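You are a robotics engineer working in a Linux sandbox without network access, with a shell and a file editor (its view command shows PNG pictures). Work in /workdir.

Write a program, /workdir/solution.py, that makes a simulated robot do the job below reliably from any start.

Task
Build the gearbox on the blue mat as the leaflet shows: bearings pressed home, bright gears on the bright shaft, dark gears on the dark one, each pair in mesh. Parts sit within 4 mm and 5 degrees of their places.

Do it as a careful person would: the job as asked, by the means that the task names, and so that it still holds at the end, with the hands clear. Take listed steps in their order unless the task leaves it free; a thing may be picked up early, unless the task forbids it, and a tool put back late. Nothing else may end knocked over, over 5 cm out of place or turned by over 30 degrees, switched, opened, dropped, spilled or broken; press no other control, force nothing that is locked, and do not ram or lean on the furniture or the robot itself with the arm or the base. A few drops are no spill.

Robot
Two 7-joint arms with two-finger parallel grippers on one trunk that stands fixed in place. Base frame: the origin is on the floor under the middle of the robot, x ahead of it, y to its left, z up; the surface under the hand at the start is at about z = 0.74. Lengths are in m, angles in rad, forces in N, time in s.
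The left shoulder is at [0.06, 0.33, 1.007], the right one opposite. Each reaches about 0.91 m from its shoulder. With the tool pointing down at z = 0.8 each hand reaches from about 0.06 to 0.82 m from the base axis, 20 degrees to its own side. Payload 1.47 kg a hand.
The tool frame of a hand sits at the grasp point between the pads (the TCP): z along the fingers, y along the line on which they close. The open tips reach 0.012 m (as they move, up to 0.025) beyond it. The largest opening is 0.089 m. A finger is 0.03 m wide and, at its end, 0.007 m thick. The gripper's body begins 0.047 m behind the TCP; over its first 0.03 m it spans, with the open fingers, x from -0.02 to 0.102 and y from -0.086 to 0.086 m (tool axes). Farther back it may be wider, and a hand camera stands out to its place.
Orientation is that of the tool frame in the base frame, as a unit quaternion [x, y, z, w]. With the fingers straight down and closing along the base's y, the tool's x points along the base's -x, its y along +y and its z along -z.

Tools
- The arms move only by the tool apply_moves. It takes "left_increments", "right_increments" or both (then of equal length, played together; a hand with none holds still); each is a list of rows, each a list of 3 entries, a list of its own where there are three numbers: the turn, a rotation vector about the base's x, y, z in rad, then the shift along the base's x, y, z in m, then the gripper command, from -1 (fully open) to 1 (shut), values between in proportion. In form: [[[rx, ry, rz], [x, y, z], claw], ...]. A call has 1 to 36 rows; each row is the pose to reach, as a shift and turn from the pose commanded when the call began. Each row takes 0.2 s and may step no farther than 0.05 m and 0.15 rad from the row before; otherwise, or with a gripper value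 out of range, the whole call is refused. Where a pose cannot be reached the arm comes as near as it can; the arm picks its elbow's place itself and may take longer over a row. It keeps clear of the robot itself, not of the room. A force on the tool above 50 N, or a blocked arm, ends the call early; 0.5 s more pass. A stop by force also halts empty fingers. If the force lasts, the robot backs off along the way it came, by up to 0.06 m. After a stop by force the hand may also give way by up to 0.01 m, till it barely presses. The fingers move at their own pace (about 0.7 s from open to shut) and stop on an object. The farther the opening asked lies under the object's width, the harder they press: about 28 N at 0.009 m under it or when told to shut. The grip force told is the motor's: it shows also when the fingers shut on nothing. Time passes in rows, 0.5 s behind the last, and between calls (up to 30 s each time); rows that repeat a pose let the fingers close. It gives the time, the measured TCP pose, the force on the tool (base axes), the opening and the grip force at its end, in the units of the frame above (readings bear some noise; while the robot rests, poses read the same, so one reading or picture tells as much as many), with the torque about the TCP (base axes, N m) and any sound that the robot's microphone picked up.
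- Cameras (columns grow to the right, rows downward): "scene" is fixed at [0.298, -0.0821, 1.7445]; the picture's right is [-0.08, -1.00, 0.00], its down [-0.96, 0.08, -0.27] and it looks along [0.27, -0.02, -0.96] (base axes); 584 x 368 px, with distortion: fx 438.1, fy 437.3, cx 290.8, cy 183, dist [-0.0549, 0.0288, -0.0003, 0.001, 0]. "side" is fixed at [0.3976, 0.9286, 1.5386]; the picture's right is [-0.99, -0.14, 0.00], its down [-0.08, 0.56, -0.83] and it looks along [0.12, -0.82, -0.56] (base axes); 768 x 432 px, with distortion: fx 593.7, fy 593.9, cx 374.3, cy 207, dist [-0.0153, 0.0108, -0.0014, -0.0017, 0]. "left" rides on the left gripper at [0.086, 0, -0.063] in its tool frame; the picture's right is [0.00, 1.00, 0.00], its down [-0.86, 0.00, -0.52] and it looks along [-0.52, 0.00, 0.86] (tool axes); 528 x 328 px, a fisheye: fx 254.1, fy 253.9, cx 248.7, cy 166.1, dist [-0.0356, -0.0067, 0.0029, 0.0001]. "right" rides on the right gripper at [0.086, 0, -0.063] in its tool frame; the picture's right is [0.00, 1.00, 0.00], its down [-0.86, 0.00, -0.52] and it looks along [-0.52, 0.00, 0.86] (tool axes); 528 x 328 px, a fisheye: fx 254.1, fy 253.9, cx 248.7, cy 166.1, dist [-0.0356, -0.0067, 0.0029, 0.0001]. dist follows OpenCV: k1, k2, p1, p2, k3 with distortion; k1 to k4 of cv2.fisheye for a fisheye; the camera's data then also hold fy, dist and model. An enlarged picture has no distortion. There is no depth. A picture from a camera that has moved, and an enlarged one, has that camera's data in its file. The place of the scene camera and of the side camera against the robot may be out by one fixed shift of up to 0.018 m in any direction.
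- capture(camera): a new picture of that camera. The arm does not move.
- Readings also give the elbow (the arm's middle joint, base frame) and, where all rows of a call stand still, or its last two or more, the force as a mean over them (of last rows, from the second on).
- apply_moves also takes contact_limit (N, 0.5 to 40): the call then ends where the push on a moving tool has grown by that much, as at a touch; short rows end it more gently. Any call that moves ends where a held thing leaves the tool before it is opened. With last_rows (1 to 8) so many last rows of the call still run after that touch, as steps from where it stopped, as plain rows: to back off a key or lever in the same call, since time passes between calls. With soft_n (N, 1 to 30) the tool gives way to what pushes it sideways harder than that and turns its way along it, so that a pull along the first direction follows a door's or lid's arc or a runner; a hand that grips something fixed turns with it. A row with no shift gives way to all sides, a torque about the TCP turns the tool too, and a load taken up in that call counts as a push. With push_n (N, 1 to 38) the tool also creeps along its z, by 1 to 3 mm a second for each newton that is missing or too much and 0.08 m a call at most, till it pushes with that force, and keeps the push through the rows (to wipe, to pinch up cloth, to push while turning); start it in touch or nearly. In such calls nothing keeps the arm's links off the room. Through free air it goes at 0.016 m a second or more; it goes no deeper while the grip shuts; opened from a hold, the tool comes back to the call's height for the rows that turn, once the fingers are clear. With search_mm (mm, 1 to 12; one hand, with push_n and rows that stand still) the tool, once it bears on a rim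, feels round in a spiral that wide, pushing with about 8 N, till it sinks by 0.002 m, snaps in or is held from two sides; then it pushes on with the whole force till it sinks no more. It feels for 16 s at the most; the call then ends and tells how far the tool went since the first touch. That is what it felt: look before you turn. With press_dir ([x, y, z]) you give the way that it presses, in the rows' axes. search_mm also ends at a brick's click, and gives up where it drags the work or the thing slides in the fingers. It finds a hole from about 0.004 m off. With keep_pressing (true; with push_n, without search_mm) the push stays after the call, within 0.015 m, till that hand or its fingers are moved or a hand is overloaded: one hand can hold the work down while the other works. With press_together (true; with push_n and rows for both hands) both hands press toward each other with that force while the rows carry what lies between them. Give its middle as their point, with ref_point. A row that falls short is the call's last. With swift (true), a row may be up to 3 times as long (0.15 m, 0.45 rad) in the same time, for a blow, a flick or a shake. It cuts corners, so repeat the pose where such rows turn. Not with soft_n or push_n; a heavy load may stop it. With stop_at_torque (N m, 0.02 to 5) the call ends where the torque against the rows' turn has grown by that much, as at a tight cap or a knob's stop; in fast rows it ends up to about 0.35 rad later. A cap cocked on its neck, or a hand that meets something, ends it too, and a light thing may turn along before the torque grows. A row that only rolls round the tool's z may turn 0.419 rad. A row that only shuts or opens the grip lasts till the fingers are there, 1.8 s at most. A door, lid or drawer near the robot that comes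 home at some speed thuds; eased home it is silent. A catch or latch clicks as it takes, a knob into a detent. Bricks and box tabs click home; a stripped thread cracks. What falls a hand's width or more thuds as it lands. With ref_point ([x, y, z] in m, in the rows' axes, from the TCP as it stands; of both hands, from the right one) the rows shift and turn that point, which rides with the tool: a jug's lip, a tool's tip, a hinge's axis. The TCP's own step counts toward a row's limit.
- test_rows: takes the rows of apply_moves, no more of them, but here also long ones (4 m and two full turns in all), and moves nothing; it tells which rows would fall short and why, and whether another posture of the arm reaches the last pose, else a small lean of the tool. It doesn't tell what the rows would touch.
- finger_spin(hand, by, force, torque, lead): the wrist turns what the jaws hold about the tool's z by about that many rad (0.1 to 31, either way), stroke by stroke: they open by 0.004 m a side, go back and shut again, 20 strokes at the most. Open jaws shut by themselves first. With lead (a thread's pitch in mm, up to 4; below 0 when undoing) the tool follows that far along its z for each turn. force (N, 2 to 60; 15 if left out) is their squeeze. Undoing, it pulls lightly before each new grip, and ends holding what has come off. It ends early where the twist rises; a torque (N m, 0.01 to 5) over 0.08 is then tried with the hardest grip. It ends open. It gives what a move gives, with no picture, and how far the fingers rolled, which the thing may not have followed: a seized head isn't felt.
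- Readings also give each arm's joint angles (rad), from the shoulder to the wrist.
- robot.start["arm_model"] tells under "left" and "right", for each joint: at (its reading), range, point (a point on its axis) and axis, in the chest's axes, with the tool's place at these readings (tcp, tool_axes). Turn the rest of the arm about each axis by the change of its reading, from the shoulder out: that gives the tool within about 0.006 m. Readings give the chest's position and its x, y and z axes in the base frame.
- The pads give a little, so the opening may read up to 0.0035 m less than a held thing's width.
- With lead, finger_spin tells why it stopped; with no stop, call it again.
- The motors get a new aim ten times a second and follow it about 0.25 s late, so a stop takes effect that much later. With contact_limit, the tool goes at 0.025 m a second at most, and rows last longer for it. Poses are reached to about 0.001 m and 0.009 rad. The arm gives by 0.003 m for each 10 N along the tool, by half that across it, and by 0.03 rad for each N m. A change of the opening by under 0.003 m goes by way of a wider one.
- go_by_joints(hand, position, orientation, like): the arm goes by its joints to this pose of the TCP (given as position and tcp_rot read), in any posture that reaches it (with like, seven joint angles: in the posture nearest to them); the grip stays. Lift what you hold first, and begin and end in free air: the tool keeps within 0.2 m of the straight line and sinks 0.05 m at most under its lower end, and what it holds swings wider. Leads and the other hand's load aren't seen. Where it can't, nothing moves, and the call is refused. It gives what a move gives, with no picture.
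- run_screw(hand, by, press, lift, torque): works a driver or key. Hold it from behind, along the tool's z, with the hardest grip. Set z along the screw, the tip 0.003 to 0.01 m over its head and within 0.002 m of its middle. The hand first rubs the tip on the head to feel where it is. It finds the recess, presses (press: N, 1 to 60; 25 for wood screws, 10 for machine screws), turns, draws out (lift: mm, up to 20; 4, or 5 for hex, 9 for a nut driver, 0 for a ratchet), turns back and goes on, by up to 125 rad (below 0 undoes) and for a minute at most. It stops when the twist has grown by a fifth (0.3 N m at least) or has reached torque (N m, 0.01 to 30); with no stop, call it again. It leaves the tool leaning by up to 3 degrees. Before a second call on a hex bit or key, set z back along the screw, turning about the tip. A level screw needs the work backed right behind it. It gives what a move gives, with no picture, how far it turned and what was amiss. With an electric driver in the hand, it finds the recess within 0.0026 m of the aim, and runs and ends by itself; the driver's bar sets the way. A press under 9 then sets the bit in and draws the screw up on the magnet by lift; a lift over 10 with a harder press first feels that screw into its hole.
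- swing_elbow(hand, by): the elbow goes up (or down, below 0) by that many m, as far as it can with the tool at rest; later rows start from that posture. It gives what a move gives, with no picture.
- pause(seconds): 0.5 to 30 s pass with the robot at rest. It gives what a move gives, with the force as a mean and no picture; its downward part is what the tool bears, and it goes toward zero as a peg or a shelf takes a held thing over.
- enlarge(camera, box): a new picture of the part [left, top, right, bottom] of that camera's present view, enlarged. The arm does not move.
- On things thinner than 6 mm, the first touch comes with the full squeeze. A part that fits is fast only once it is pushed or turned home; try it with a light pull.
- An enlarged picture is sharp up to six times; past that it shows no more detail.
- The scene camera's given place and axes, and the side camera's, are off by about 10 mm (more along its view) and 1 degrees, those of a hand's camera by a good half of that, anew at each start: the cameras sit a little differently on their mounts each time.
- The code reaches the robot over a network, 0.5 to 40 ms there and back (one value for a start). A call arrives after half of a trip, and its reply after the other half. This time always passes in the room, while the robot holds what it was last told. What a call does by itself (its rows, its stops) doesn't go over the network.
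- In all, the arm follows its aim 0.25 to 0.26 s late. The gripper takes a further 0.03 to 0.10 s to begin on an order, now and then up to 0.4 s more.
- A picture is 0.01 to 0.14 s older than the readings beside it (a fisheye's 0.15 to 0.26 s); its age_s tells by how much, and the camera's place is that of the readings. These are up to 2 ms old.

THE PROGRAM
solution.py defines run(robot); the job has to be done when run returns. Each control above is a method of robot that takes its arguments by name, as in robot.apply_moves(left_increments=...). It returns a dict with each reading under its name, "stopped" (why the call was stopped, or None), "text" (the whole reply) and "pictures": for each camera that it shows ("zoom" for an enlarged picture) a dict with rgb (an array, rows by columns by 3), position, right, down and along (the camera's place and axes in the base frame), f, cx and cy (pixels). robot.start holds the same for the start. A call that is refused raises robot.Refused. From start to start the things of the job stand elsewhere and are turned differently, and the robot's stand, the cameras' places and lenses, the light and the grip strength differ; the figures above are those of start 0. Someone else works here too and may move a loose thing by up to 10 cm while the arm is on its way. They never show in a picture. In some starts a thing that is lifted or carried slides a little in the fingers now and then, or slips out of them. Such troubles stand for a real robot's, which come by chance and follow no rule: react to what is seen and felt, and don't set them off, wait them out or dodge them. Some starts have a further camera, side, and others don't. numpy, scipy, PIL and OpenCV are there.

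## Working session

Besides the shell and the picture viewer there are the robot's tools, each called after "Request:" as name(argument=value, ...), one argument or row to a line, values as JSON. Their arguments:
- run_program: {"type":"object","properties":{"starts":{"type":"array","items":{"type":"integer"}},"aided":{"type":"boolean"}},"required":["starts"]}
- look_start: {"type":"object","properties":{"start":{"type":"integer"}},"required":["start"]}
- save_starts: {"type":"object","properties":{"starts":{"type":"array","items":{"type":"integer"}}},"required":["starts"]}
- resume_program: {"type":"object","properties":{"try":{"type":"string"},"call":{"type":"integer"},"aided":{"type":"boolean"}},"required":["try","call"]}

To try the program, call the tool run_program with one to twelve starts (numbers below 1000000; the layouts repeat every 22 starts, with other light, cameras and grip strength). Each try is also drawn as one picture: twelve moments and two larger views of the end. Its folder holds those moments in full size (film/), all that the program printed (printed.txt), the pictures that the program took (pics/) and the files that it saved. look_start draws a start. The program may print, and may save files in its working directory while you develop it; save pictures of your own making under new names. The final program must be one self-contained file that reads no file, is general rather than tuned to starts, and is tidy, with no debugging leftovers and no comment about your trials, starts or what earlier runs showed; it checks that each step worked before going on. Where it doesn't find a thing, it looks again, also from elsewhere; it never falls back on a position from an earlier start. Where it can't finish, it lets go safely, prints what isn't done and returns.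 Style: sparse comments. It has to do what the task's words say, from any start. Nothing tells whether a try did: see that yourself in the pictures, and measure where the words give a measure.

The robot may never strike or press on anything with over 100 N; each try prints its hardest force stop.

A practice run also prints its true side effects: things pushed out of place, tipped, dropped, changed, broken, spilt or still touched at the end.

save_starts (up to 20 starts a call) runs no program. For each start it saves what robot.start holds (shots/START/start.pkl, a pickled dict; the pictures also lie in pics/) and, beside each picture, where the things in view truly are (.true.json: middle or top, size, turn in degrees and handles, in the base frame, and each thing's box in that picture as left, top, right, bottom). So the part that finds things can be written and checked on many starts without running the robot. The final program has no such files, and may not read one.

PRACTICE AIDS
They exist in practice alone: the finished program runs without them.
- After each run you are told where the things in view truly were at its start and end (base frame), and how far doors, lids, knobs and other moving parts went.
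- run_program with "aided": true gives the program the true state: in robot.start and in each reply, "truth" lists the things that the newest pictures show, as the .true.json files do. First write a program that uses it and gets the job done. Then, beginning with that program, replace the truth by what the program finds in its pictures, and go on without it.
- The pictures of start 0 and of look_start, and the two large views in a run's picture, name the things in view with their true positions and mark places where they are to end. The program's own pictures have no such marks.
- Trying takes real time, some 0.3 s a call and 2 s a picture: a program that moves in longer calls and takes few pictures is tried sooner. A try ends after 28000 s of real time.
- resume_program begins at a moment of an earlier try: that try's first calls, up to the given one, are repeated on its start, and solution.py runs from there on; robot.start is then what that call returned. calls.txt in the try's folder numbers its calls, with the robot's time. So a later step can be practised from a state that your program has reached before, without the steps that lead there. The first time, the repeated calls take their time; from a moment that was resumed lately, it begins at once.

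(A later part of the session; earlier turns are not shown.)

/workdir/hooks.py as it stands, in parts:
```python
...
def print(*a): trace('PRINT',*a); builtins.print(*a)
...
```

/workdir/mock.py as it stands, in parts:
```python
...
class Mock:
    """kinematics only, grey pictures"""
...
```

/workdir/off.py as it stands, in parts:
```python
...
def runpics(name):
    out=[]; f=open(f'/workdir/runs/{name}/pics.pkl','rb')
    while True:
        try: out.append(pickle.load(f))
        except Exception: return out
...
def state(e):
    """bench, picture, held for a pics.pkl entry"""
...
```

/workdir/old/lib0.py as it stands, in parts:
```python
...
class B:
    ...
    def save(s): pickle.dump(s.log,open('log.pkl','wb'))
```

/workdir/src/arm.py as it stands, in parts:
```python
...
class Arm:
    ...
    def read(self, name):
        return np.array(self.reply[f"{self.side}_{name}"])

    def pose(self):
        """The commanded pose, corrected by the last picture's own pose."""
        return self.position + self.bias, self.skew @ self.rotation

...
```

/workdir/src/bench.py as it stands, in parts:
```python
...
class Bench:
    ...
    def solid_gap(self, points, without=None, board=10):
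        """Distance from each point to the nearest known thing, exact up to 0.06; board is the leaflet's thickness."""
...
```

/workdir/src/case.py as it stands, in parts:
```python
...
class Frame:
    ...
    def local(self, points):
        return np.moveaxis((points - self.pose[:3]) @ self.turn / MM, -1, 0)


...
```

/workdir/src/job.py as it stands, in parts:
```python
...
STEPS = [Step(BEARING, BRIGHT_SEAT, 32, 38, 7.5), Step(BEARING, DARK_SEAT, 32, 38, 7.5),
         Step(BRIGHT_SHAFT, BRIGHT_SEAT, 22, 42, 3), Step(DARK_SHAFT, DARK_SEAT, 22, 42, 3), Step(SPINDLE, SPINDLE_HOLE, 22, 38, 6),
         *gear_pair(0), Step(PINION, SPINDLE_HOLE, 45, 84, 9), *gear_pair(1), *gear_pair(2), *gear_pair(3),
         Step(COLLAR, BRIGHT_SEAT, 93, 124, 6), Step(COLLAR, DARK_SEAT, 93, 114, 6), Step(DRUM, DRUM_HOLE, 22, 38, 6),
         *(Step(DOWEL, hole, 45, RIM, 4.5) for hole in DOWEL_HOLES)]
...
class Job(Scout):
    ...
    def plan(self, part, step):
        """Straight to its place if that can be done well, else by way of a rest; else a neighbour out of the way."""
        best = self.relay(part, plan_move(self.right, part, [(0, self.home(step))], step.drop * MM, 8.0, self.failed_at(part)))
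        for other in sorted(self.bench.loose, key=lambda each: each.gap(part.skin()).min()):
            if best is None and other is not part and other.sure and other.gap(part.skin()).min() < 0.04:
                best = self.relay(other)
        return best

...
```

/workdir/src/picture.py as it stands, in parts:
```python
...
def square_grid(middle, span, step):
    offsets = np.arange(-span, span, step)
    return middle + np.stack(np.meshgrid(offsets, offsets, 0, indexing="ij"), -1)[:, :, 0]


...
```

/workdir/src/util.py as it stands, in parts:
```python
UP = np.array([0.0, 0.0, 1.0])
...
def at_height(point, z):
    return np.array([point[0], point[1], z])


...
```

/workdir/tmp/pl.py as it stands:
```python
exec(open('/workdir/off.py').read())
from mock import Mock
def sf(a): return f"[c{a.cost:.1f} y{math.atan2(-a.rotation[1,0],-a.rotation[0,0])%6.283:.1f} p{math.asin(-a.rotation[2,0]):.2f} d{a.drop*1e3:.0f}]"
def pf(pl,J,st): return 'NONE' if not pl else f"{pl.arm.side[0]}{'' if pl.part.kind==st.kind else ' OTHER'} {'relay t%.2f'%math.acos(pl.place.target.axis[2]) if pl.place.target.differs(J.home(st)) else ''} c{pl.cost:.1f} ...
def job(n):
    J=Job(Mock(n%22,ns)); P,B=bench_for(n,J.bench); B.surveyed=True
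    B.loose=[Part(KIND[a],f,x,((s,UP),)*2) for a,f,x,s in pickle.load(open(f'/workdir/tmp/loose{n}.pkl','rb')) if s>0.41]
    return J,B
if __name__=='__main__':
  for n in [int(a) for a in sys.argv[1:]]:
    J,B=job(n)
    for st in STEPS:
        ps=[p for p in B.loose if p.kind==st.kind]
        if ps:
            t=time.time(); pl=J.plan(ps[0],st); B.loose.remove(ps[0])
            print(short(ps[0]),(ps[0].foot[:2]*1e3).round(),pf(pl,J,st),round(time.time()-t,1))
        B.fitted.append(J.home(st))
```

```bash
cd /workdir && cat src/case.py src/kin.py
```

```text
# The case in mm: origin on the table under the bright shaft, the dark shaft toward -y.
RIM, FLOOR, UNDERSIDE = 54, 38, 17
BRIGHT_SEAT, DARK_SEAT, DRUM_HOLE, SPINDLE_HOLE = (0, 0), (0, -39.74), (50.1, -15.05), (27.4, -78.9)
DOWEL_HOLES = ((-41.08, 24.11), (55.2, -100.47))
BOLT_HOLES = ((33.03, 108.24), (-20.99, 108.22), (55.09, 66.21), (-43.06, 66.21), (66.15, 14.12), (78.22, -50.08),
              (12.06, -112.47), (-32.1, -82.28), (-51.21, -28.07))
RIM_HOLES = [(*hole, 5.05) for hole in DOWEL_HOLES] + [(*hole, 2.84) for hole in BOLT_HOLES]
CRANK = (5.9, 68.3)
CHAMBER = np.array([(*BRIGHT_SEAT, 26.5), (*DARK_SEAT, 42), (*SPINDLE_HOLE, 28), (*DRUM_HOLE, 23)])
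CLAMPS = (72.6, -62.4)


class Frame:
    """Something that stands on the table; pose is its x, y, z and yaw. Its own places are in mm."""

    def __init__(self, pose):
        self.pose = np.array(pose)
        self.turn = turn_of(self.pose[3] * UP)

    def spot(self, place, height=0):
        return self.pose[:3] + self.turn @ [*place, height] * MM

    def lay(self, points, tangents):
        return self.pose[:3] + points @ self.turn.T * MM, tangents @ self.turn.T

    def local(self, points):
        return np.moveaxis((points - self.pose[:3]) @ self.turn / MM, -1, 0)


def rim_holes():
    return [circle(np.array([x, y, RIM]), radius, 24) for x, y, radius in RIM_HOLES]


def chamber_corners(grown=0.0):
    outward = heading(around(360))
    widest = CHAMBER[(outward[:, :2] @ CHAMBER[:, :2].T + CHAMBER[:, 2]).argmax(1)]
    return widest[:, :2] + (widest[:, 2:] + grown) * outward[:, :2]


def rim_outline():
    corners = np.concatenate([chamber_corners(), chamber_corners()[:1]])
    length = np.concatenate([[0], np.cumsum(norm(np.diff(corners, axis=0)))])
    stops = np.linspace(0, length[-1], 160, endpoint=False)
    wall = np.stack([*(np.interp(stops, length, column) for column in corners.T), np.full(160, RIM)], 1)
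    crank = circle(np.array([*CRANK, RIM]), 38.7, 100)
    return joined([(wall, unit(np.roll(wall, -1, 0) - np.roll(wall, 1, 0))), crank, *rim_holes()])


class CaseShape:
    """Distances in plan (mm) to the case's walls, its body, the clamps' bolts and their bars."""
    HALF, STEP = 190, 0.5

    def __init__(self):
        x, y, _ = np.moveaxis(square_grid(0, self.HALF, self.STEP), -1, 0)

        def disc(place, radius):
            return np.hypot(x - place[0], y - place[1]) < radius

        def inside(corners):
            cells = np.round((corners[:, ::-1] + self.HALF) / self.STEP * 16).astype(np.int32)
            return cv2.fillPoly(np.zeros(x.shape, np.uint8), [cells], 1, shift=4) > 0

        body = inside(chamber_corners(6.5)) | disc(CRANK, 45.3) | ((abs(x - 5.7) < 30.5) & (abs(y - 100) < 18.5))
        body |= np.any([disc(hole, 7.3) for hole in BOLT_HOLES] + [disc(hole, 10.4) for hole in DOWEL_HOLES], 0)
        body = self.signed(self.signed(body) < 10) < -10
        bars = np.any([(abs(x - 10) < 84) & (abs(y - at) < 17.5) for at in CLAMPS], 0)
        bolts = np.any([disc((end, at), 9.5) for at in CLAMPS for end in (-62, 85.5)], 0)
        layers = body & ~inside(chamber_corners()) & ~disc(CRANK, 38.7), body, bolts, bars
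        self.distances = np.dstack([self.signed(layer) for layer in layers]).astype(np.float32)
        self.tops, self.bottoms = np.array([RIM, FLOOR, 27, UNDERSIDE]), np.array([UNDERSIDE, UNDERSIDE, 0, -9])

    def signed(self, mask):
        return (ndimage.distance_transform_edt(~mask) - ndimage.distance_transform_edt(mask) + mask - 0.5) * self.STEP

    def at(self, x, y):
        last = len(self.distances) - 1
        return self.distances[tuple(np.clip(np.round((v + self.HALF) / self.STEP), 0, last).astype(int) for v in (x, y))]


def locate(pictures, outline, middle, span, step, yaws):
    """The best fit of an outline (mm, on few levels) within span of middle: its score and frame."""
    points, tangents = outline
    cells, best = square_grid(middle[:3], span, step), (-1, None)
    fields = {level: cv2.GaussianBlur(sum(each.plan_edges(cells + level * MM * UP) for each in pictures), (0, 0), 1.0)
              for level in set(points[:, 2])}
    for yaw in yaws:
        turn, score = turn_of(yaw * UP), 0
        for level, field in fields.items():
            on = points[:, 2] == level
            score = score + match(field, points[on] @ turn.T * MM, tangents[on] @ turn.T, step) * on.mean()
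        cell = np.unravel_index(score.argmax(), score.shape)
        if score[cell] > best[0]:
            best = score[cell], Frame([*cells[cell], yaw])
    return best


def settle(pictures, outline, frame, reaches):
    """The frame moved and turned on the table till its outline lies on the pictures' edges."""
    def moved(change):
        return Frame(frame.pose + np.insert(change, 2, 0))

    return moved(fit_edges(pictures, lambda change, _: moved(change).lay(*outline), np.zeros(3), np.array([0.02, 0.02, 0.1]), reaches))


def hole_pixel(picture, points, tangents):
    shifts = square_grid(0, 0.004, 0.0004).reshape(-1, 1, 3)
    guess = shifts[picture.edge_support(points + shifts, tangents).mean(1).argmax(), 0]
    outward = unit(points - points.mean(0))
    x, y, _ = fit_edges([picture], lambda v, _: (points + v * [1, 1, 0] + v[2] * outward, tangents), guess, np.full(3, 0.003), (3, 2))
    pixel = picture.project(points.mean(0) + [x, y, 0])
    return pixel if picture.shows(pixel, 16) else pixel * np.nan


def calibrate(pictures, case):
    """Fits a hand camera's mount to pictures of the rim's holes. Gives the case, and how many holes fit in each."""
    camera, poses = pictures[0].camera, [(picture.place, picture.axes) for picture in pictures]
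    guess = np.concatenate([np.zeros(6), case.pose, np.zeros(6 * len(pictures))])
    spread = np.array([0.006] * 3 + [0.012] * 3 + [0.02, 0.02, 0.001, 0.1] + ([0.0003] * 3 + [0.001] * 3) * len(pictures))
    centres = np.array([(x, y, RIM) for x, y, _ in RIM_HOLES])
    sights = []
    for picture in pictures:
        seen = locate([picture], rim_outline(), case.pose, 0.16, 0.001, case.pose[3] + np.arange(-0.07, 0.08, 0.02))[1]
        sights.append([hole_pixel(picture, *seen.lay(*hole)) for hole in rim_holes()])

    def gaps(values):
        camera.mount = values[:6]
        for picture, (place, axes), error in zip(pictures, poses, values[10:].reshape(-1, 6)):
            picture.place, picture.axes = place + error[:3], axes @ turn_of(error[3:])
        points = Frame(values[6:10]).lay(centres, centres)[0]
        return np.array([picture.project(points) for picture in pictures]) - sights

    def misfit(values, scale):
        return np.concatenate([softened(np.nan_to_num(gaps(values)).ravel() / scale), (values - guess) / spread])

    values = guess
    for scale in (20, 2, 0.25):
        values = least_squares(misfit, values, x_scale=spread, args=[scale]).x
    case = Frame(values[6:10])
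    floor = case.lay(*circle(np.array([35, -48, FLOOR]), 12))[0]
    camera.grey = np.median(np.concatenate([each.sample(each.smooth, each.project(floor)) for each in pictures]), 0)
    return case, (norm(gaps(values)) < 0.7).sum(1)
class Kinematics:
    """One arm's joints, from robot.start["arm_model"]; works on batches of postures."""

    def __init__(self, model, chest, chest_axes):
        self.at = np.array(model["at"])
        self.range = np.array(model["range"])
        self.axes = unit(np.array(model["axis"]) @ chest_axes)
        self.points = np.array(model["point"]) @ chest_axes + chest
        self.tcp = np.array(model["tcp"]) @ chest_axes + chest
        self.tool = (np.array(model["tool_axes"]) @ chest_axes).T
        shoulder, elbow, wrist = self.points[[0, 3, 5]]
        z = self.tool[:, 2]
        self.upper, self.fore = norm(elbow - shoulder), norm(wrist - elbow)
        self.upper_bend = math.acos(abs(self.axes[2] @ unit(elbow - shoulder)))
        self.fore_bend = math.acos(abs(self.axes[4] @ unit(wrist - elbow)))
        self.hand = (self.tcp - wrist) @ z
        side = self.tcp - wrist - self.hand * z
        self.offset = norm(side)
        own = self._axes(wrist[None], z, unit(side)[None])[0][0]
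        self.signs = np.sign((own * self.axes).sum(-1))
        self.zero = self._angles(self.axes, self.tool[:, 0])

    def _axes(self, wrist, z, radial):
        line = wrist - self.points[0]
        span = norm(line)[:, None]
        line = line / span
        cos_s = (self.upper ** 2 + span ** 2 - self.fore ** 2) / (2 * self.upper * span)
        cos_w = (self.fore ** 2 + span ** 2 - self.upper ** 2) / (2 * self.fore * span)
        at_shoulder = np.arccos(np.clip(cos_s, -1, 1)) + self.upper_bend
        at_wrist = np.arccos(np.clip(cos_w, -1, 1)) + self.fore_bend
        out, down = (line * radial).sum(-1, keepdims=True), (line @ z)[:, None]
        ratio = np.cos(at_wrist) / np.hypot(out, down)
        pitch = np.arctan2(down, out) + np.arccos(np.clip(ratio, -1, 1))
        fore = np.cos(pitch) * radial + np.sin(pitch) * z
        below = unit(fore - (fore * line).sum(-1, keepdims=True) * line)
        upper = np.cos(at_shoulder) * line - np.sin(at_shoulder) * below
        one = np.ones_like(line)
        axes = [one * UP, unit(np.cross(UP, upper)), upper, np.cross(line, below), fore, np.cross(z, radial), one * z]
        possible = (span[:, 0] < self.upper + self.fore - 0.008) & (abs(ratio[:, 0]) < 0.995)
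        return np.stack(axes, 1), possible

    @staticmethod
    def _angles(axes, tool_x):
        edge = np.ones_like(axes[..., :1, :])
        before = np.concatenate([edge * [1, 0, 0], axes[..., :-1, :]], -2)
        after = np.concatenate([axes[..., 1:, :], edge * tool_x], -2)
        return np.arctan2((np.cross(before, after) * axes).sum(-1), (before * after).sum(-1))

    def in_reach(self, positions, rotations):
        return norm(positions - self.hand * rotations[..., 2] - self.points[0]) < self.upper + self.fore + self.offset

    def postures(self, position, rotation, swings=np.arange(-1.0, 0.81, 0.1)):
        """Elbow-up joint angles that reach a pose, and the wrist's swing for each."""
        z = rotation[:, 2]
        heading = position - self.hand * z - self.points[0]
        heading = math.atan2(heading[1], heading[0]) + swings
        radial = unit(np.cross(z, np.stack([-np.sin(heading), np.cos(heading), 0 * heading], -1)))
        axes, possible = self._axes(position - self.hand * z - self.offset * radial, z, radial)
        axes = axes[possible] * self.signs[:, None]
        axes = np.concatenate([axes, axes * np.array([1, -1, 1, 1, 1, 1, 1])[:, None]])
        middle = self.range.mean(1)
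        joints = middle + wrap(self.at + self._angles(axes, rotation[:, 0]) - self.zero - middle)
        within = self.allows(joints)
        return joints[within], np.tile(swings[possible], 2)[within]

    def _chain(self, joints):
        turn, shift = np.tile(np.eye(3), (len(joints), 1, 1)), np.zeros((len(joints), 3))
        points, axes = [], []
        for axis, point, angle in zip(self.axes, self.points, (joints - self.at).T):
            points.append(turn @ point + shift)
            axes.append(turn @ axis)
            step = turn_of(angle[:, None] * axis)
            shift = shift + np.einsum("nij,nj->ni", turn, point - step @ point)
            turn = turn @ step
        return turn @ self.tcp + shift, turn @ self.tool, np.array(points), np.array(axes)

    def forward(self, joints):
        """Tool positions and rotations, and the centres of the balls that cover the links."""
        positions, rotations, points, axes = self._chain(joints)
        shoulder, elbow, wrist, flange = points[[0, 3, 5, 6]]
        upper, hinge, fore, fork, z = (axes * self.signs[:, None, None])[2:]
        balls = [shoulder + 0.19 * upper, elbow - 0.055 * hinge, elbow + 0.04 * hinge, wrist - 0.27 * fore,
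                 wrist - 0.17 * fore, wrist - 0.09 * fore + 0.045 * fork, wrist - 0.04 * fore + 0.055 * fork,
                 wrist + 0.055 * fork, wrist - 0.015 * fork, flange - 0.1 * z, flange - 0.05 * z, flange]
        return positions, rotations, np.stack(balls, 1)

    def slid(self, joints, shift, steps=4):
        """The postures after a straight move of the tool, made with the least motion of the joints."""
        for _ in range(steps):
            positions, _, points, axes = self._chain(joints)
            jacobians = np.concatenate([np.cross(axes, positions - points), axes], -1).swapaxes(0, 1)
            joints = joints + np.append(shift / steps, np.zeros(3)) @ np.linalg.pinv(jacobians)
        return joints

    def allows(self, joints):
        return ((joints > self.range[:, 0] + 0.12) & (joints < self.range[:, 1] - 0.12)).all(1)


LINK_RADII = np.array([0.065, 0.07, 0.065, 0.06, 0.052, 0.042, 0.042, 0.044, 0.05, 0.045, 0.045, 0.047])
```

View /workdir/tmp/m.png

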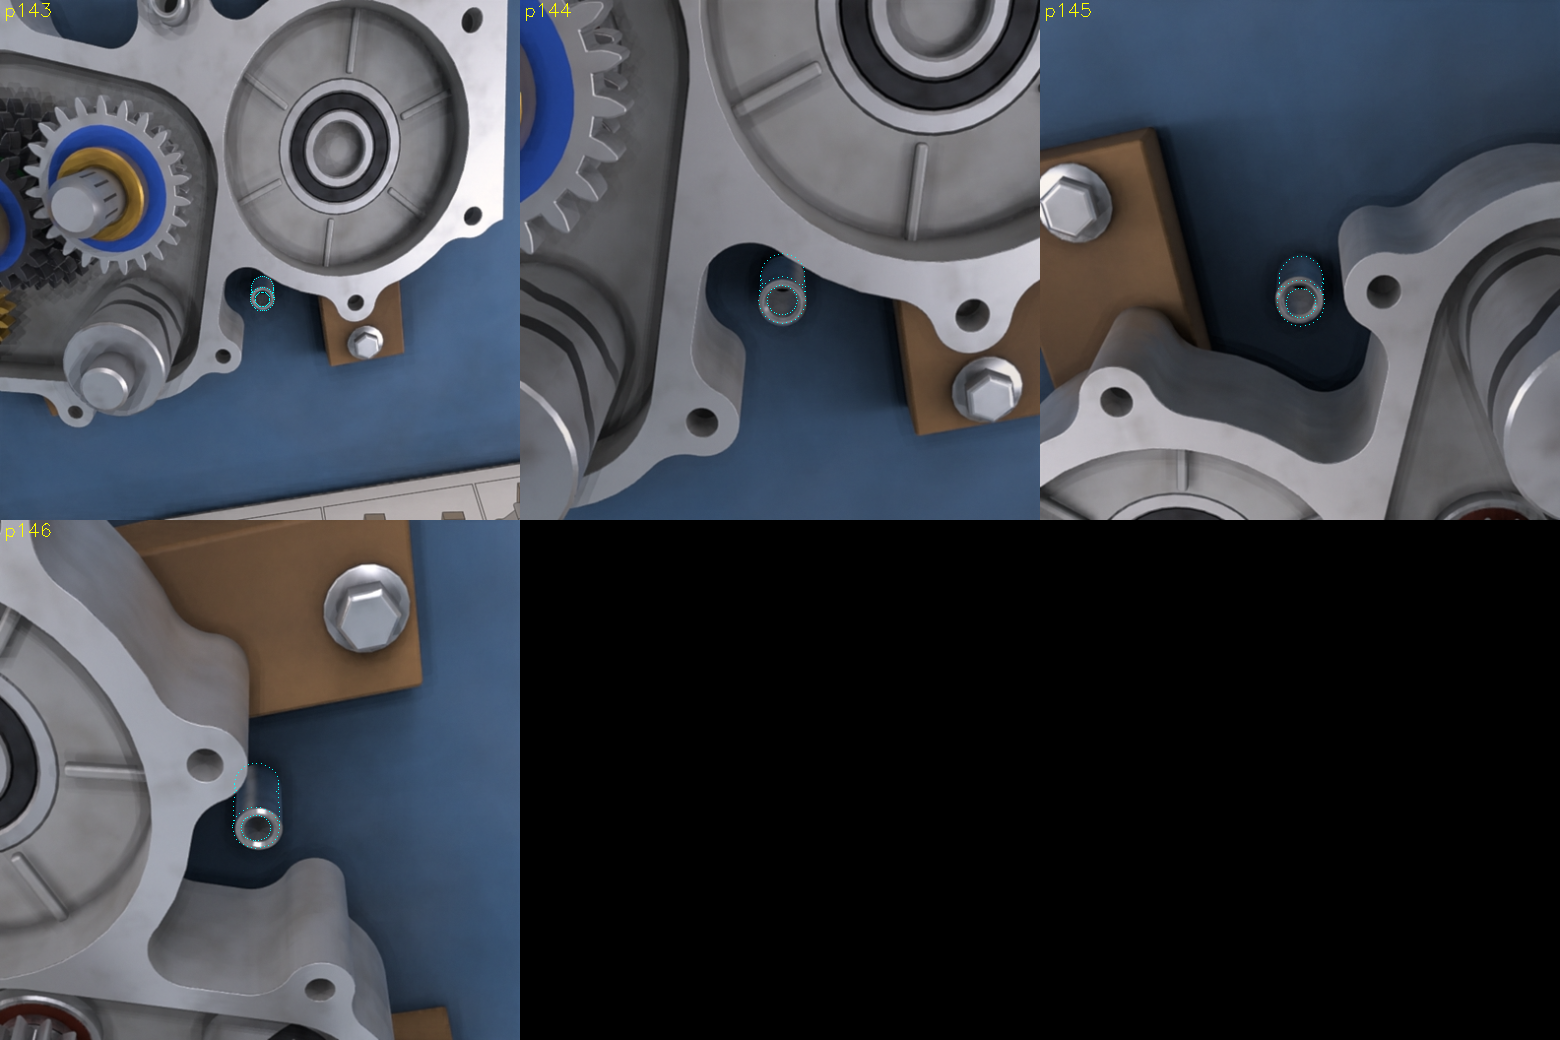

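```bash
cd /workdir
cat mock.py; cat > tmp/n1.py <<'E'
exec(open('/workdir/tmp/pl.py').read().split("if __name__")[0])
def trace(*a): pass
E=runpics('028_start18'); e=E[146]; B,_,_=state(e)
J=Job(Mock(18,ns)); J.bench=J.left.bench=J.right.bench=B
p=B.loose[0]; print(B.case.local(p.centre))
full=list(B.fitted)
for n in (0,5,17):
    B.fitted=full[:n]; t=time.time(); pl=J.plan(p,STEPS[-1]); print(n,pf(pl,J,STEPS[-1]),time.time()-t)
# map
g=square_grid(at_height(p.centre,B.case.pose[2]),0.06,0.00025)
im=np.zeros(g.shape[:2]+(3,),np.uint8)
for k,z in enumerate((0.01,0.045,0.08)): im[...,k]=(B.solid_gap(g+z*UP)<0)*200
im=im[::-1,::-1]
E0=E[143]; 
Image.fromarray(im).save('/workdir/tmp/m.png')
E
timeout 300 python tmp/n1.py
```

```text
import pickle, numpy as np
from scipy.spatial.transform import Rotation as Rot
class Mock:
    """kinematics only, grey pictures"""
    class Refused(Exception): pass
    def __init__(s,n,ns):
        s.ns=ns; s.start=pickle.load(open(f'/workdir/shots/{n}/start.pkl','rb')); s.r={k:v for k,v in s.start.items() if k not in('pictures','arm_model')}; s.calls=0
        s.K={h:ns['Kinematics'](s.start['arm_model'][h],np.array(s.start['chest position']),np.eye(3)) for h in('left','right')}
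    def go_by_joints(s,hand,position,orientation,like):
        q0=np.array(s.r[hand+'_joint angles']); s.calls+=1
        s.r.update({hand+'_position':position,hand+'_tcp_rot':orientation,hand+'_joint angles':like,'time':round(s.r['time']+1.5+abs(q0-like).max()*0.5,1),'stopped':None}); return dict(s.r)
    def apply_moves(s,**k):
        s.calls+=1
        for h in('left','right'):
            rows=k.get(h+'_increments')
            if not rows: continue
            assert len(rows)<=36; P=np.array([[0,0,0]]+[r[1] for r in rows]); assert np.linalg.norm(np.diff(P,axis=0),axis=1).max()<=0.05
            p=np.array(s.r[h+'_position'])+rows[-1][1]; R=Rot.from_quat(s.r[h+'_tcp_rot']).as_matrix()
            q,_=s.K[h].postures(p,R,np.arange(-1.2,1.0,0.02))
            if len(q): s.r[h+'_joint angles']=list(q[abs(q-s.r[h+'_joint angles']).sum(1).argmin()])
            else: print('MOCK: unreachable slide',p)
            s.r.update({h+'_position':list(p),h+'_grip_width':(1-rows[-1][2])/2*0.0888,'time':round(s.r['time']+0.5+0.2*len(rows),1),'stopped':None})
        return dict(s.r)
    def cam(s,h):
        R=Rot.from_quat(s.r[h+'_tcp_rot']).as_matrix(); a=s.ns['CAMERA_AXES']@R.T
        return dict(s.start['pictures'][h],position=np.array(s.r[h+'_position'])+R@s.ns['CAMERA_PLACE'],right=a[0],down=a[1],along=a[2])
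    def capture(s,camera): return {'pictures':{camera:s.cam(camera)}}
    def enlarge(s,camera,box):
        assert 0<=box[0]<box[2]<=528 and 0<=box[1]<box[3]<=328,box
        return {'pictures':{'zoom':s.cam(camera)}}
if __name__=='__main__':
    import sys,os,time
    ns={'__name__':'sol'}; src=open('/workdir/solution.py').read(); os.chdir('/workdir/tmp'); exec(compile(src,'solution.py','exec'),ns); time.sleep=lambda t:0
    for n in sys.argv[1:]: ns['run'](Mock(int(n),ns))
[57.16 31.08 10.  ]
0 NONE 14.530761957168579
5 NONE 36.23425340652466
17 NONE 90.60841345787048
```

View /workdir/tmp/m.png

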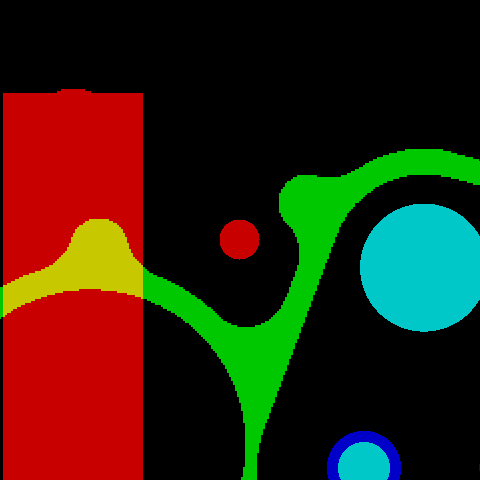

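```bash
cd /workdir && cat src/sight.py
```

```text
PLAN_STEP = 0.0008
LEAST_TINTS = {"red": (0.07, -0.033, -0.037), "seal": (0.036, -0.016, -0.02), "gold": (0.036, 0.014, -0.05),
               "green": (-0.04, 0.05, -0.01), "blue": (-0.06, -0.012, 0.072)}


def ways(shifts=(), turns=()):
    """The freedoms of a fit: shifts and turns, each as large as is to be expected."""
    return np.array([(*shift, 0, 0, 0) for shift in shifts] + [(0, 0, 0, *turn) for turn in turns])


def ways_on_table(part):
    return ways(0.003 * np.eye(3)[:2], [] if part.upright else [0.06 * UP])


def ways_in_space(part):
    return ways(0.004 * np.eye(3), 0.1 * frame_of(part.axis).T[:2])


def peaks(score, count):
    cells = np.argwhere((score == cv2.dilate(score, np.ones((9, 9)))) & (score > 0.15))
    return sorted(map(tuple, cells), key=lambda cell: -score[cell])[:count]


def ramp(value, low, high):
    return float(np.clip((value - low) / (high - low), 0, 1))


def colour_match(colour, samples):
    levels, tints = samples[:2].mean(1), samples / (samples.sum(1, keepdims=True) + 1e-6) - 1 / 3
    if colour not in LEAST_TINTS:
        shade = ramp(levels.min(), 0.62, 0.8) if colour == "steel" else ramp(levels[0], 0.82, 0.7) * ramp(levels[0], 0.25, 0.35)
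        return shade * ramp(norm(tints).max(), 0.05, 0.03)
    least = np.array(LEAST_TINTS[colour])
    amounts = tints @ least / (least @ least)
    ends = ramp(amounts[2] / max(amounts[:2].min(), 1e-6), 1, 0.7) if len(amounts) > 2 else ramp(levels[0], 0.45, 0.6)
    return ramp(amounts[:2].min(), 0.4, 0.9) * ramp(unit(tints[:2].mean(0)) @ unit(least), 0.86, 0.95) * ends


def tooth_match(part, picture):
    teeth = part.kind.teeth
    colours = picture.sample(picture.smooth, picture.project(part.ring(0.9 * teeth, 9.5, 8 * teeth)[0]))
    power = (abs(np.fft.rfft(colours, axis=0) / len(colours)) ** 2).sum(1)
    return min(1.0, 0.4 + 1.2 * math.sqrt(power[teeth] / (power[8:teeth + 8].sum() + 0.005)))


def paint_match(part, picture):
    """From 0 to 1: how well the colour of the face or the flank is the kind's."""
    kind, sight = part.kind, unit(picture.eye - part.centre)
    if not kind.long and sight @ part.axis < 0:
        part = part.flipped()
    matches = []
    if sight @ part.axis > 0.4:
        matches.append(colour_match(kind.colour, np.array([picture.colour(part.ring(*ring)[0]) for ring in kind.paint])))
    if kind is DARK_SHAFT or (not part.upright and (kind.slender or kind is COLLAR)):
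        line, across = segment(part.at(0.3 * kind.height), part.at(0.8 * kind.height), 20)[0], unit(np.cross(part.axis, sight))
        for side in (-0.6, 0, 0.6) if kind.colour == "steel" else (0,):
            out = kind.holds[0][0] * MM * (side * across + math.sqrt(1 - side ** 2) * np.cross(across, part.axis))
            matches.append(colour_match(kind.colour, picture.colour(line + out)[None]))
    return max(matches, default=0.6)


def seen_outline(bench, part, picture, known=None, close=False):
    """The part's edges that the picture shows; None if too few."""
    points, tangents, sides = part.outline(picture.eye, close)
    shown = (sides >= 0) & picture.shows(picture.project(points)) & picture.past_fingers(points)
    if not shown.any() or (part.upright and not picture.shows(picture.project(part.at(part.kind.height)))):
        return None
    shown[shown] = ~bench.hidden(points[shown], picture.eye, known)
    return (points[shown], tangents[shown], sides[shown]) if shown.sum() > (0.55 if part.upright else 0.35) * (sides >= 0).sum() else None


def fit_shape(bench, part, pictures, freedoms, known=None, span=0.0, close=False):
    """The part moved till its edges lie on those of the pictures, with a score from 0 to 1 for each that shows it; or None."""
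    seen = {picture: seen_outline(bench, part, picture, known, close) for picture in pictures}
    pictures = [picture for picture in pictures if seen[picture] is not None]
    if not pictures:
        return None
    centre, start = part.centre, np.zeros(6)

    def outline(amounts, picture):
        change, (points, tangents, _) = start + amounts @ freedoms, seen[picture]
        turn = turn_of(change[3:])
        return centre + change[:3] + (points - centre) @ turn.T, tangents @ turn.T

    if span:
        shifts = square_grid(0, span, 0.0008).reshape(-1, 3)[:, :2] @ unit(freedoms[:2, :3])
        points, tangents, _ = seen[pictures[0]]
        start[:3] = shifts[pictures[0].edge_support(points[::2] + shifts[:, None], tangents[::2], 0.0009).mean(1).argmax()]
    scale = pictures[0].focus[0] / norm(pictures[0].eye - centre)
    widths = (0.001, 0.0006) if len(freedoms) < 3 else (0.002, 0.0012, 0.0007)
    amounts = fit_edges(pictures, outline, np.zeros(len(freedoms)), np.ones(len(freedoms)), [max(1.5, width * scale) for width in widths + (0.0003,) * close])
    sights = []
    for picture in pictures:
        support, sides = picture.edge_support(*outline(amounts, picture), 0.0007), seen[picture][2]
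        weakest = min([support[sides == side].mean() for side in range(4) if (sides == side).sum() > 5] + [1])
        sights.append((max(support.mean() if part.upright else (support.mean() + weakest) / 2, 0), picture.eye))
    change = start + amounts @ freedoms
    return replace(part.moved(change[:3], change[3:]), sights=tuple(sights))


def sighted(bench, part, pictures, freedoms, known=None, span=0.0):
    """As fit_shape, the scores also weighed by colour and teeth."""
    part = fit_shape(bench, part, pictures, freedoms, known, span)
    if part is not None:
        showing = [picture for picture in pictures if any(np.array_equal(picture.eye, eye) for _, eye in part.sights)]
        paint = np.mean([paint_match(part, each) * (tooth_match(part, each) if part.kind.teeth and part.upright else 1) for each in showing])
        part.sights = tuple((score * paint, eye) for score, eye in part.sights)
    return part


def fair_sight(part, picture):
    sight = picture.eye - part.centre
    return norm(sight) < 0.52 and unit(sight)[2] > 0.6


def clashes(part, other):
    balls = part.balls()
    return (other.gap(balls[:, :3]) - balls[:, 3]).min() < -0.005 or part.gap(other.centre) < -0.003


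# ---- parts that stand on the table

def standing_guesses(bench, picture, kinds):
    middle = at_height(picture.middle(), bench.case.pose[2])
    cells = square_grid(middle, min(0.2, 0.7 * norm(middle - picture.eye) * picture.size[0] / picture.focus[0]), PLAN_STEP)
    support = cv2.resize(bench.support(cells[1::3, 1::3]), cells.shape[:2], interpolation=cv2.INTER_NEAREST)
    feet, fields, guesses = cells + np.nan_to_num(support)[..., None] * MM * UP, {}, []
    for kind in kinds:
        if kind in (BRIGHT_SHAFT, DARK_SHAFT, SPINDLE):
            guesses += bench.rack_places(kind)
        if kind in (BRIGHT_SHAFT, DARK_SHAFT):
            continue
        level = kind.marks[0][1]
        if round(level / 3) not in fields:
            fields[round(level / 3)] = picture.plan_edges(feet + level * MM * UP)
        rings = joined([circle(0, radius * MM, 64) for radius, height in kind.marks if abs(height - level) < 2])
        score = match(fields[round(level / 3)], *rings, PLAN_STEP) * np.isfinite(support)
        guesses += [Part(kind, feet[cell].copy(), UP) for cell in peaks(score, 16 if kind.slender else 4)]
    return guesses


def recheck(bench, picture):
    """Corrects the known standing parts by a picture, and forgets those that it shows are not there."""
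    for part in sorted((each for each in bench.loose if each.upright), key=lambda each: each.score):
        found = sighted(bench, part, [picture], ways_on_table(part), part, 0.004) if fair_sight(part, picture) else None
        if found is None:
            continue
        if found.score < (0.15 if part.sure else 0.24):
            bench.loose.remove(part)
            continue
        if norm(picture.eye - part.centre) < 1.2 * min(norm(eye - part.centre) for _, eye in part.sights) + 0.05:
            part.foot, part.axis = found.foot, found.axis
        part.sights += found.sights


def discover(bench, picture, kinds):
    """Adds the standing parts that a picture shows, in place of weaker ones at the same spot."""
    found = []
    for guess in standing_guesses(bench, picture, kinds):
        rivals = [part for part in bench.loose if clashes(guess, part)]
        if any(part.sights[-1][0] > 0.6 or (part.kind == guess.kind and norm(part.foot - guess.foot) < 0.002) for part in rivals):
            continue
        if fair_sight(guess, picture) and paint_match(guess, picture) > 0.15:
            found.append(sighted(bench, guess, [picture], ways_on_table(guess), next(iter(rivals), None), 0.007 * guess.kind.long))
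    for part in sorted((each for each in found if each and each.score > 0.33), key=lambda each: -each.score):
        rivals = [other for other in bench.loose if clashes(part, other)]
        if all(part.score > other.score + 0.1 * other.sure for other in rivals) and not any(clashes(part, other) for other in bench.fitted):
            if rivals or seen_outline(bench, part, picture) is not None:
                bench.loose = [other for other in bench.loose if other not in rivals] + [part]


# ---- parts that lie anyhow

def aspects(kind):
    """Axes, in a camera's frame, for all the ways that a kind can look."""
    reach, axes = max(kind.height / 2, kind.radius), []
    for tilt in (0.6, 0.9, 1.15, 1.57) if kind.slender else (0.2, 0.55, 0.8, 1.0, 1.2, 1.45):
        count = min(math.ceil(2 * reach * math.sin(tilt)), 72 if kind.slender else 20)
        axes += list(heading(around(count)) * math.sin(tilt) - math.cos(tilt) * UP)
    return np.array(axes)


def in_sight(bench, guess, picture, known=None):
    near = guess.centre + 0.015 * unit(picture.eye - guess.centre)
    return fair_sight(guess, picture) and picture.shows(picture.project(near), 10) and not bench.hidden(near[None], picture.eye, known)[0]


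def fallen_guesses(bench, picture, kind, count=6):
    """Poses in which the picture may show the part; their depth and their slope toward the eye are rough."""
    middle, axes, stride = picture.middle() - picture.eye, aspects(kind), 3 if kind.long else 2
    view, pixel = frame_of(unit(middle)), 0.0007 / norm(middle)
    angles = square_grid(0, math.atan(0.55 * picture.size[0] / picture.focus[0]), pixel)
    rays = (angles * np.sinc(norm(angles) / math.pi)[..., None] + np.cos(norm(angles))[..., None] * UP) @ view.T
    field, pad = picture.plan_edges(picture.eye + rays, True), 130
    maps = [np.maximum(field @ way - 0.6 * norm(field), 0) for way in doubled(heading(around(12) / 2)).astype(np.float32)]
    maps = np.array([cv2.GaussianBlur(cv2.dilate(each, np.ones((3, 3))), (0, 0), 0.5 * stride) for each in maps]) / 0.4
    maps = np.pad(maps - 0.8 * cv2.GaussianBlur(maps.mean(0), (0, 0), 4), ((0, 0), (pad, pad), (pad, pad)))
    points, tangents, sides = (values[:, ::2] for values in Part(kind, -axes * kind.height / 2 * MM, axes).outline(-0.3 * UP))
    channels = np.round(np.arctan2(-tangents[..., 1], tangents[..., 0]) / math.pi * 12).astype(int) % 12
    busy = cv2.GaussianBlur(norm(field), (0, 0), kind.radius)[::stride, ::stride] > 0.03
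    found = []
    for distance in norm(middle) * 0.93 ** np.arange(-3, 7):
        centres, likely = picture.eye + distance * rays[::stride, ::stride], busy.copy()
        likely[busy] = abs(bench.solid_gap(centres[busy]) - 0.01) < 0.019
        cells = np.ravel_multi_index(stride * np.argwhere(likely).T + pad, maps.shape[1:])
        offsets = np.clip(np.round(points[..., :2] / distance / pixel).astype(int), -pad, pad) @ [maps.shape[2], 1] + channels * maps[0].size
        scores = []
        for offset, side in zip(offsets, sides):
            members = (side[side >= 0, None] == np.unique(side[side >= 0])).astype(np.float32)
            means = maps.ravel()[cells[:, None] + offset[side >= 0]] @ (members / members.sum(0))
            scores.append(0.75 * means.mean(1) + 0.25 * means.min(1))
        best, which = np.zeros(busy.shape), np.zeros(busy.shape, int)
        best[likely], which[likely] = np.max(scores, 0), np.argmax(scores, 0)
        for cell in peaks(best, 2 * count):
            axis = view @ frame_of(unit(centres[cell] - picture.eye) @ view) @ axes[which[cell]]
            guess = Part(kind, centres[cell] - axis * kind.height / 2 * MM, axis)
            if in_sight(bench, guess, picture):
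                found.append((best[cell] * (0.3 + paint_match(guess, picture)), guess))
    guesses = []
    for _, guess in sorted(found, key=lambda each: -each[0]):
        if all(norm(unit(guess.centre - picture.eye) - unit(other.centre - picture.eye)) > 0.025 for other in guesses):
            guesses.append(guess)
    return guesses[:count]


def best_pose(part, pictures, changes):
    """Of these changes (shift, turn) to a part's pose, the one whose edges the pictures bear out best."""
    moved, total = part.moved(changes[:, :3], changes[:, 3:]), 0
    for picture in pictures:
        points, tangents, sides = (values[:, ::3] for values in moved.outline(picture.eye))
        shown = (sides >= 0) & picture.shows(picture.project(points)) & picture.past_fingers(points)
        total = total + (picture.edge_support(points, tangents, crisp=True) * shown).sum(1) / (shown.sum(1) + 8)
    return replace(moved, foot=moved.foot[total.argmax()], axis=moved.axis[total.argmax()])


def lattice(*spans):
    """All sums of one step out of each span; a span is a change and the multiples of it."""
    return sum(np.multiply.outer(steps, change) for (change, _), steps in zip(spans, np.meshgrid(*(span[1] for span in spans)))).reshape(-1, 6)


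def free_fit(bench, guess, pictures, known):
    kind, ray = guess.kind, unit(guess.centre - pictures[0].eye)
    depth, slope = ways([ray], [unit(np.cross(guess.axis, ray))])
    part = best_pose(guess, pictures, lattice((depth, np.arange(-0.03, 0.031, 0.003)), (slope, np.arange(-1.7, 1.71, 0.1 if kind.long else 0.2))))
    scatter = np.random.default_rng(0).normal(size=(250, 5)) * [1, 1, 1, *[1 if kind.long else 2.5] * 2]
    scatter[0] = 0
    for size in (0.5, 0.35, 0.2):
        part = best_pose(part, pictures, size * scatter @ ways_in_space(part))
        if kind.long:
            part = best_pose(part, pictures, lattice((ways([part.axis])[0], np.arange(-0.024, 0.025, 0.0008))))
    part = fit_shape(bench, part if kind.long or part.axis[2] > 0 else part.flipped(), pictures, ways_in_space(part), known)
    return part and sighted(bench, part, pictures, ways_in_space(part), known)


def level_fits(bench, part, pictures, known):
    """The part standing or lying on the level that it is nearest to."""
    tilt = 0 if part.upright else part.kind.lying_tilt
    axis = math.sin(tilt) * unit(part.axis * [1, 1, 0]) + math.cos(tilt) * UP
    for level in {0, np.nan_to_num(bench.support(part.centre[None])[0])}:
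        centre = at_height(part.centre, bench.case.pose[2] + level * MM + part.kind.ride(tilt))
        if abs(centre[2] - part.centre[2]) < 0.006:
            guess = Part(part.kind, centre - axis * part.kind.height / 2 * MM, axis)
            yield sighted(bench, guess, pictures, ways_on_table(guess), known, 0.003)


def placed_in_space(bench, guess, pictures, known=None):
    """A rough guess fitted to all the pictures that show it; None unless it rests on something."""
    pictures = [each for each in pictures if in_sight(bench, guess, each, known)][:4]
    if len(pictures) < 2:
        return None
    fits = [free_fit(bench, start, pictures, known) for start in (guess, guess.flipped())[:1 + guess.kind.long]]
    free = max(filter(None, fits), key=lambda fit: fit.score, default=None)
    if free is None:
        return None
    fits = [(0.05 + fit.score, fit) for fit in level_fits(bench, free, pictures, known) if fit] + [(free.score, free)]
    deepest = 0.012 if bench.in_case(free.centre) else 0.005
    fits = [(score, fit) for score, fit in fits if -deepest < bench.solid_gap(fit.skin(), known).min() < 0.005]
    return max(fits, key=lambda each: each[0])[1] if fits else None


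# ---- a part in the fingers, and in the case

def ways_in_fingers(rotation):
    x, y, z = rotation.T
    return ways([0.002 * x, 0.002 * z, 0.001 * y], [0.03 * y])


def slipped_pose(bench, load, picture):
    """Of all the ways that a part can have slid and swung between the pads, the one that the picture bears out best."""
    position, rotation = picture.tool()
    closing, fits = rotation[:, 1], []
    lever = load.centre - load.at(np.clip((position + 0.02 * rotation[:, 2] - load.foot) @ load.axis / MM, 0, load.kind.height))
    ahead, down, swing = ways([np.cross(closing, UP), -UP], [closing])
    for first in np.arange(-1.8, 1.8, 0.4):
        angles = first + np.arange(0, 0.4, 0.033 if load.kind.long else 0.08)
        changes = lattice((ahead, np.arange(-0.005, 0.0051, 0.001)), (down, np.arange(-0.004, 0.0131, 0.001)), (swing, angles))
        changes[:, :3] += turn_of(changes[:, 3:]) @ lever - lever
        fits.append(fit_shape(bench, best_pose(load, [picture], changes), [picture], ways_in_fingers(rotation)))
    return max(filter(None, fits), key=lambda fit: fit.score, default=None)


def case_offset(bench, picture, place, load=None, guess=None):
    """How far this place of the case lies from where it is thought to be, as seen in this one picture."""
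    guess = np.median(bench.lifts) * UP if guess is None else guess
    points, tangents = bench.case.lay(*joined(rim_holes()))
    shown = picture.shows(picture.project(points), 8) & picture.past_fingers(points) & ~bench.hidden(points, picture.eye)
    if load is not None:
        shown &= load.gap(sight_lines(points, picture.eye)).min(1) > 0.001
    if shown.sum() < 30:
        return guess

    def holes(change, _):
        return points[shown] + change[:3] + change[3] * np.cross(UP, points[shown] - place), tangents[shown]

    change = fit_edges([picture], holes, np.append(guess, 0), np.array([0.001, 0.001, 0.0005, 0.008]), (6, 3, 2))
    support = picture.edge_support(*holes(change, picture), 0.0005).mean()
    trace("case offset", change * 1e3, shown.sum(), support)
    if support < 0.5 or norm(change[:3]) > 0.003:
        return guess
    bench.lifts.append(change[2])
    return change[:3]


def seen_above(bench, home, picture, most):
    """The part as the picture shows it at its place or up to most above; None if it doesn't."""
    offset, fits = case_offset(bench, picture, home.foot), []
    known = next((part for part in bench.fitted if norm(part.foot - home.foot) < 1e-6), None)
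    for high in np.arange(0, most, 0.002):
        fit = fit_shape(bench, home.moved(offset + high * UP), [picture], ways([0.004 * UP, *0.0002 * np.eye(3)[:2]]), known)
        if fit:
            fits.append((fit.score - 0.05 * (high > 0) - 2 * high, fit.moved(-offset)))
    score, best = max(fits, key=lambda each: each[0], default=(0, None))
    trace("above", best, best and (best.foot - home.foot) * 1e3)
    return best if score > 0.3 and best.foot[2] > home.foot[2] - 0.002 else None


class Coverage:
    """How well the pictures of a search have shown each place of the table."""

    def __init__(self, bench, focus):
        cells = square_grid(bench.mat.spot((-100, 50)), 0.46, 0.02)
        heights, (x, y, _) = bench.support(cells), bench.mat.local(cells)
        if focus is not None:
            heights[bench.in_case(cells)] = RIM
        self.bench, self.pictures = bench, []
        self.cells = cells + (np.nan_to_num(heights)[..., None] + 14) * MM * UP
        self.interest = np.isfinite(heights) * np.clip(1.2 + (MAT_HALF[0] + x) / 180, 0, 1) * np.clip(1 + (MAT_HALF[1] - y) / 120, 0, 1)
        if focus is not None:
            self.interest *= 0.1 + np.exp(-(norm((cells - focus)[..., :2]) / 0.15) ** 2)
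        self.unseen = np.ones(heights.shape)

    @property
    def open_share(self):
        return (self.interest * self.unseen).sum() / self.interest.sum()

    def covers(self, point):
        return norm((self.cells[self.interest > 0] - point)[:, :2]).min() < 0.1

    def add(self, picture):
        self.pictures.append(picture)
        sight = picture.eye - self.cells
        shown = (self.interest > 0) & (norm(sight) < 0.5) & (unit(sight)[..., 2] > 0.65) & picture.past_fingers(self.cells)
        shown &= picture.shows(picture.project(self.cells), 30) & picture.shows(picture.project(self.cells + 0.05 * UP), 10)
        shown[shown] = ~self.bench.hidden(self.cells[shown], picture.eye)
        self.unseen[shown] *= 0.15

    def next_target(self, near, blur):
        gain = cv2.GaussianBlur(self.interest * self.unseen ** 2, (0, 0), blur) * (self.interest > 0)
        target = self.cells[np.unravel_index((gain / (1 + norm(self.cells - near))).argmax(), gain.shape)]
        self.unseen *= 1 - 0.6 * np.exp(-(norm(self.cells - target) / 0.07) ** 2)
        return target
```

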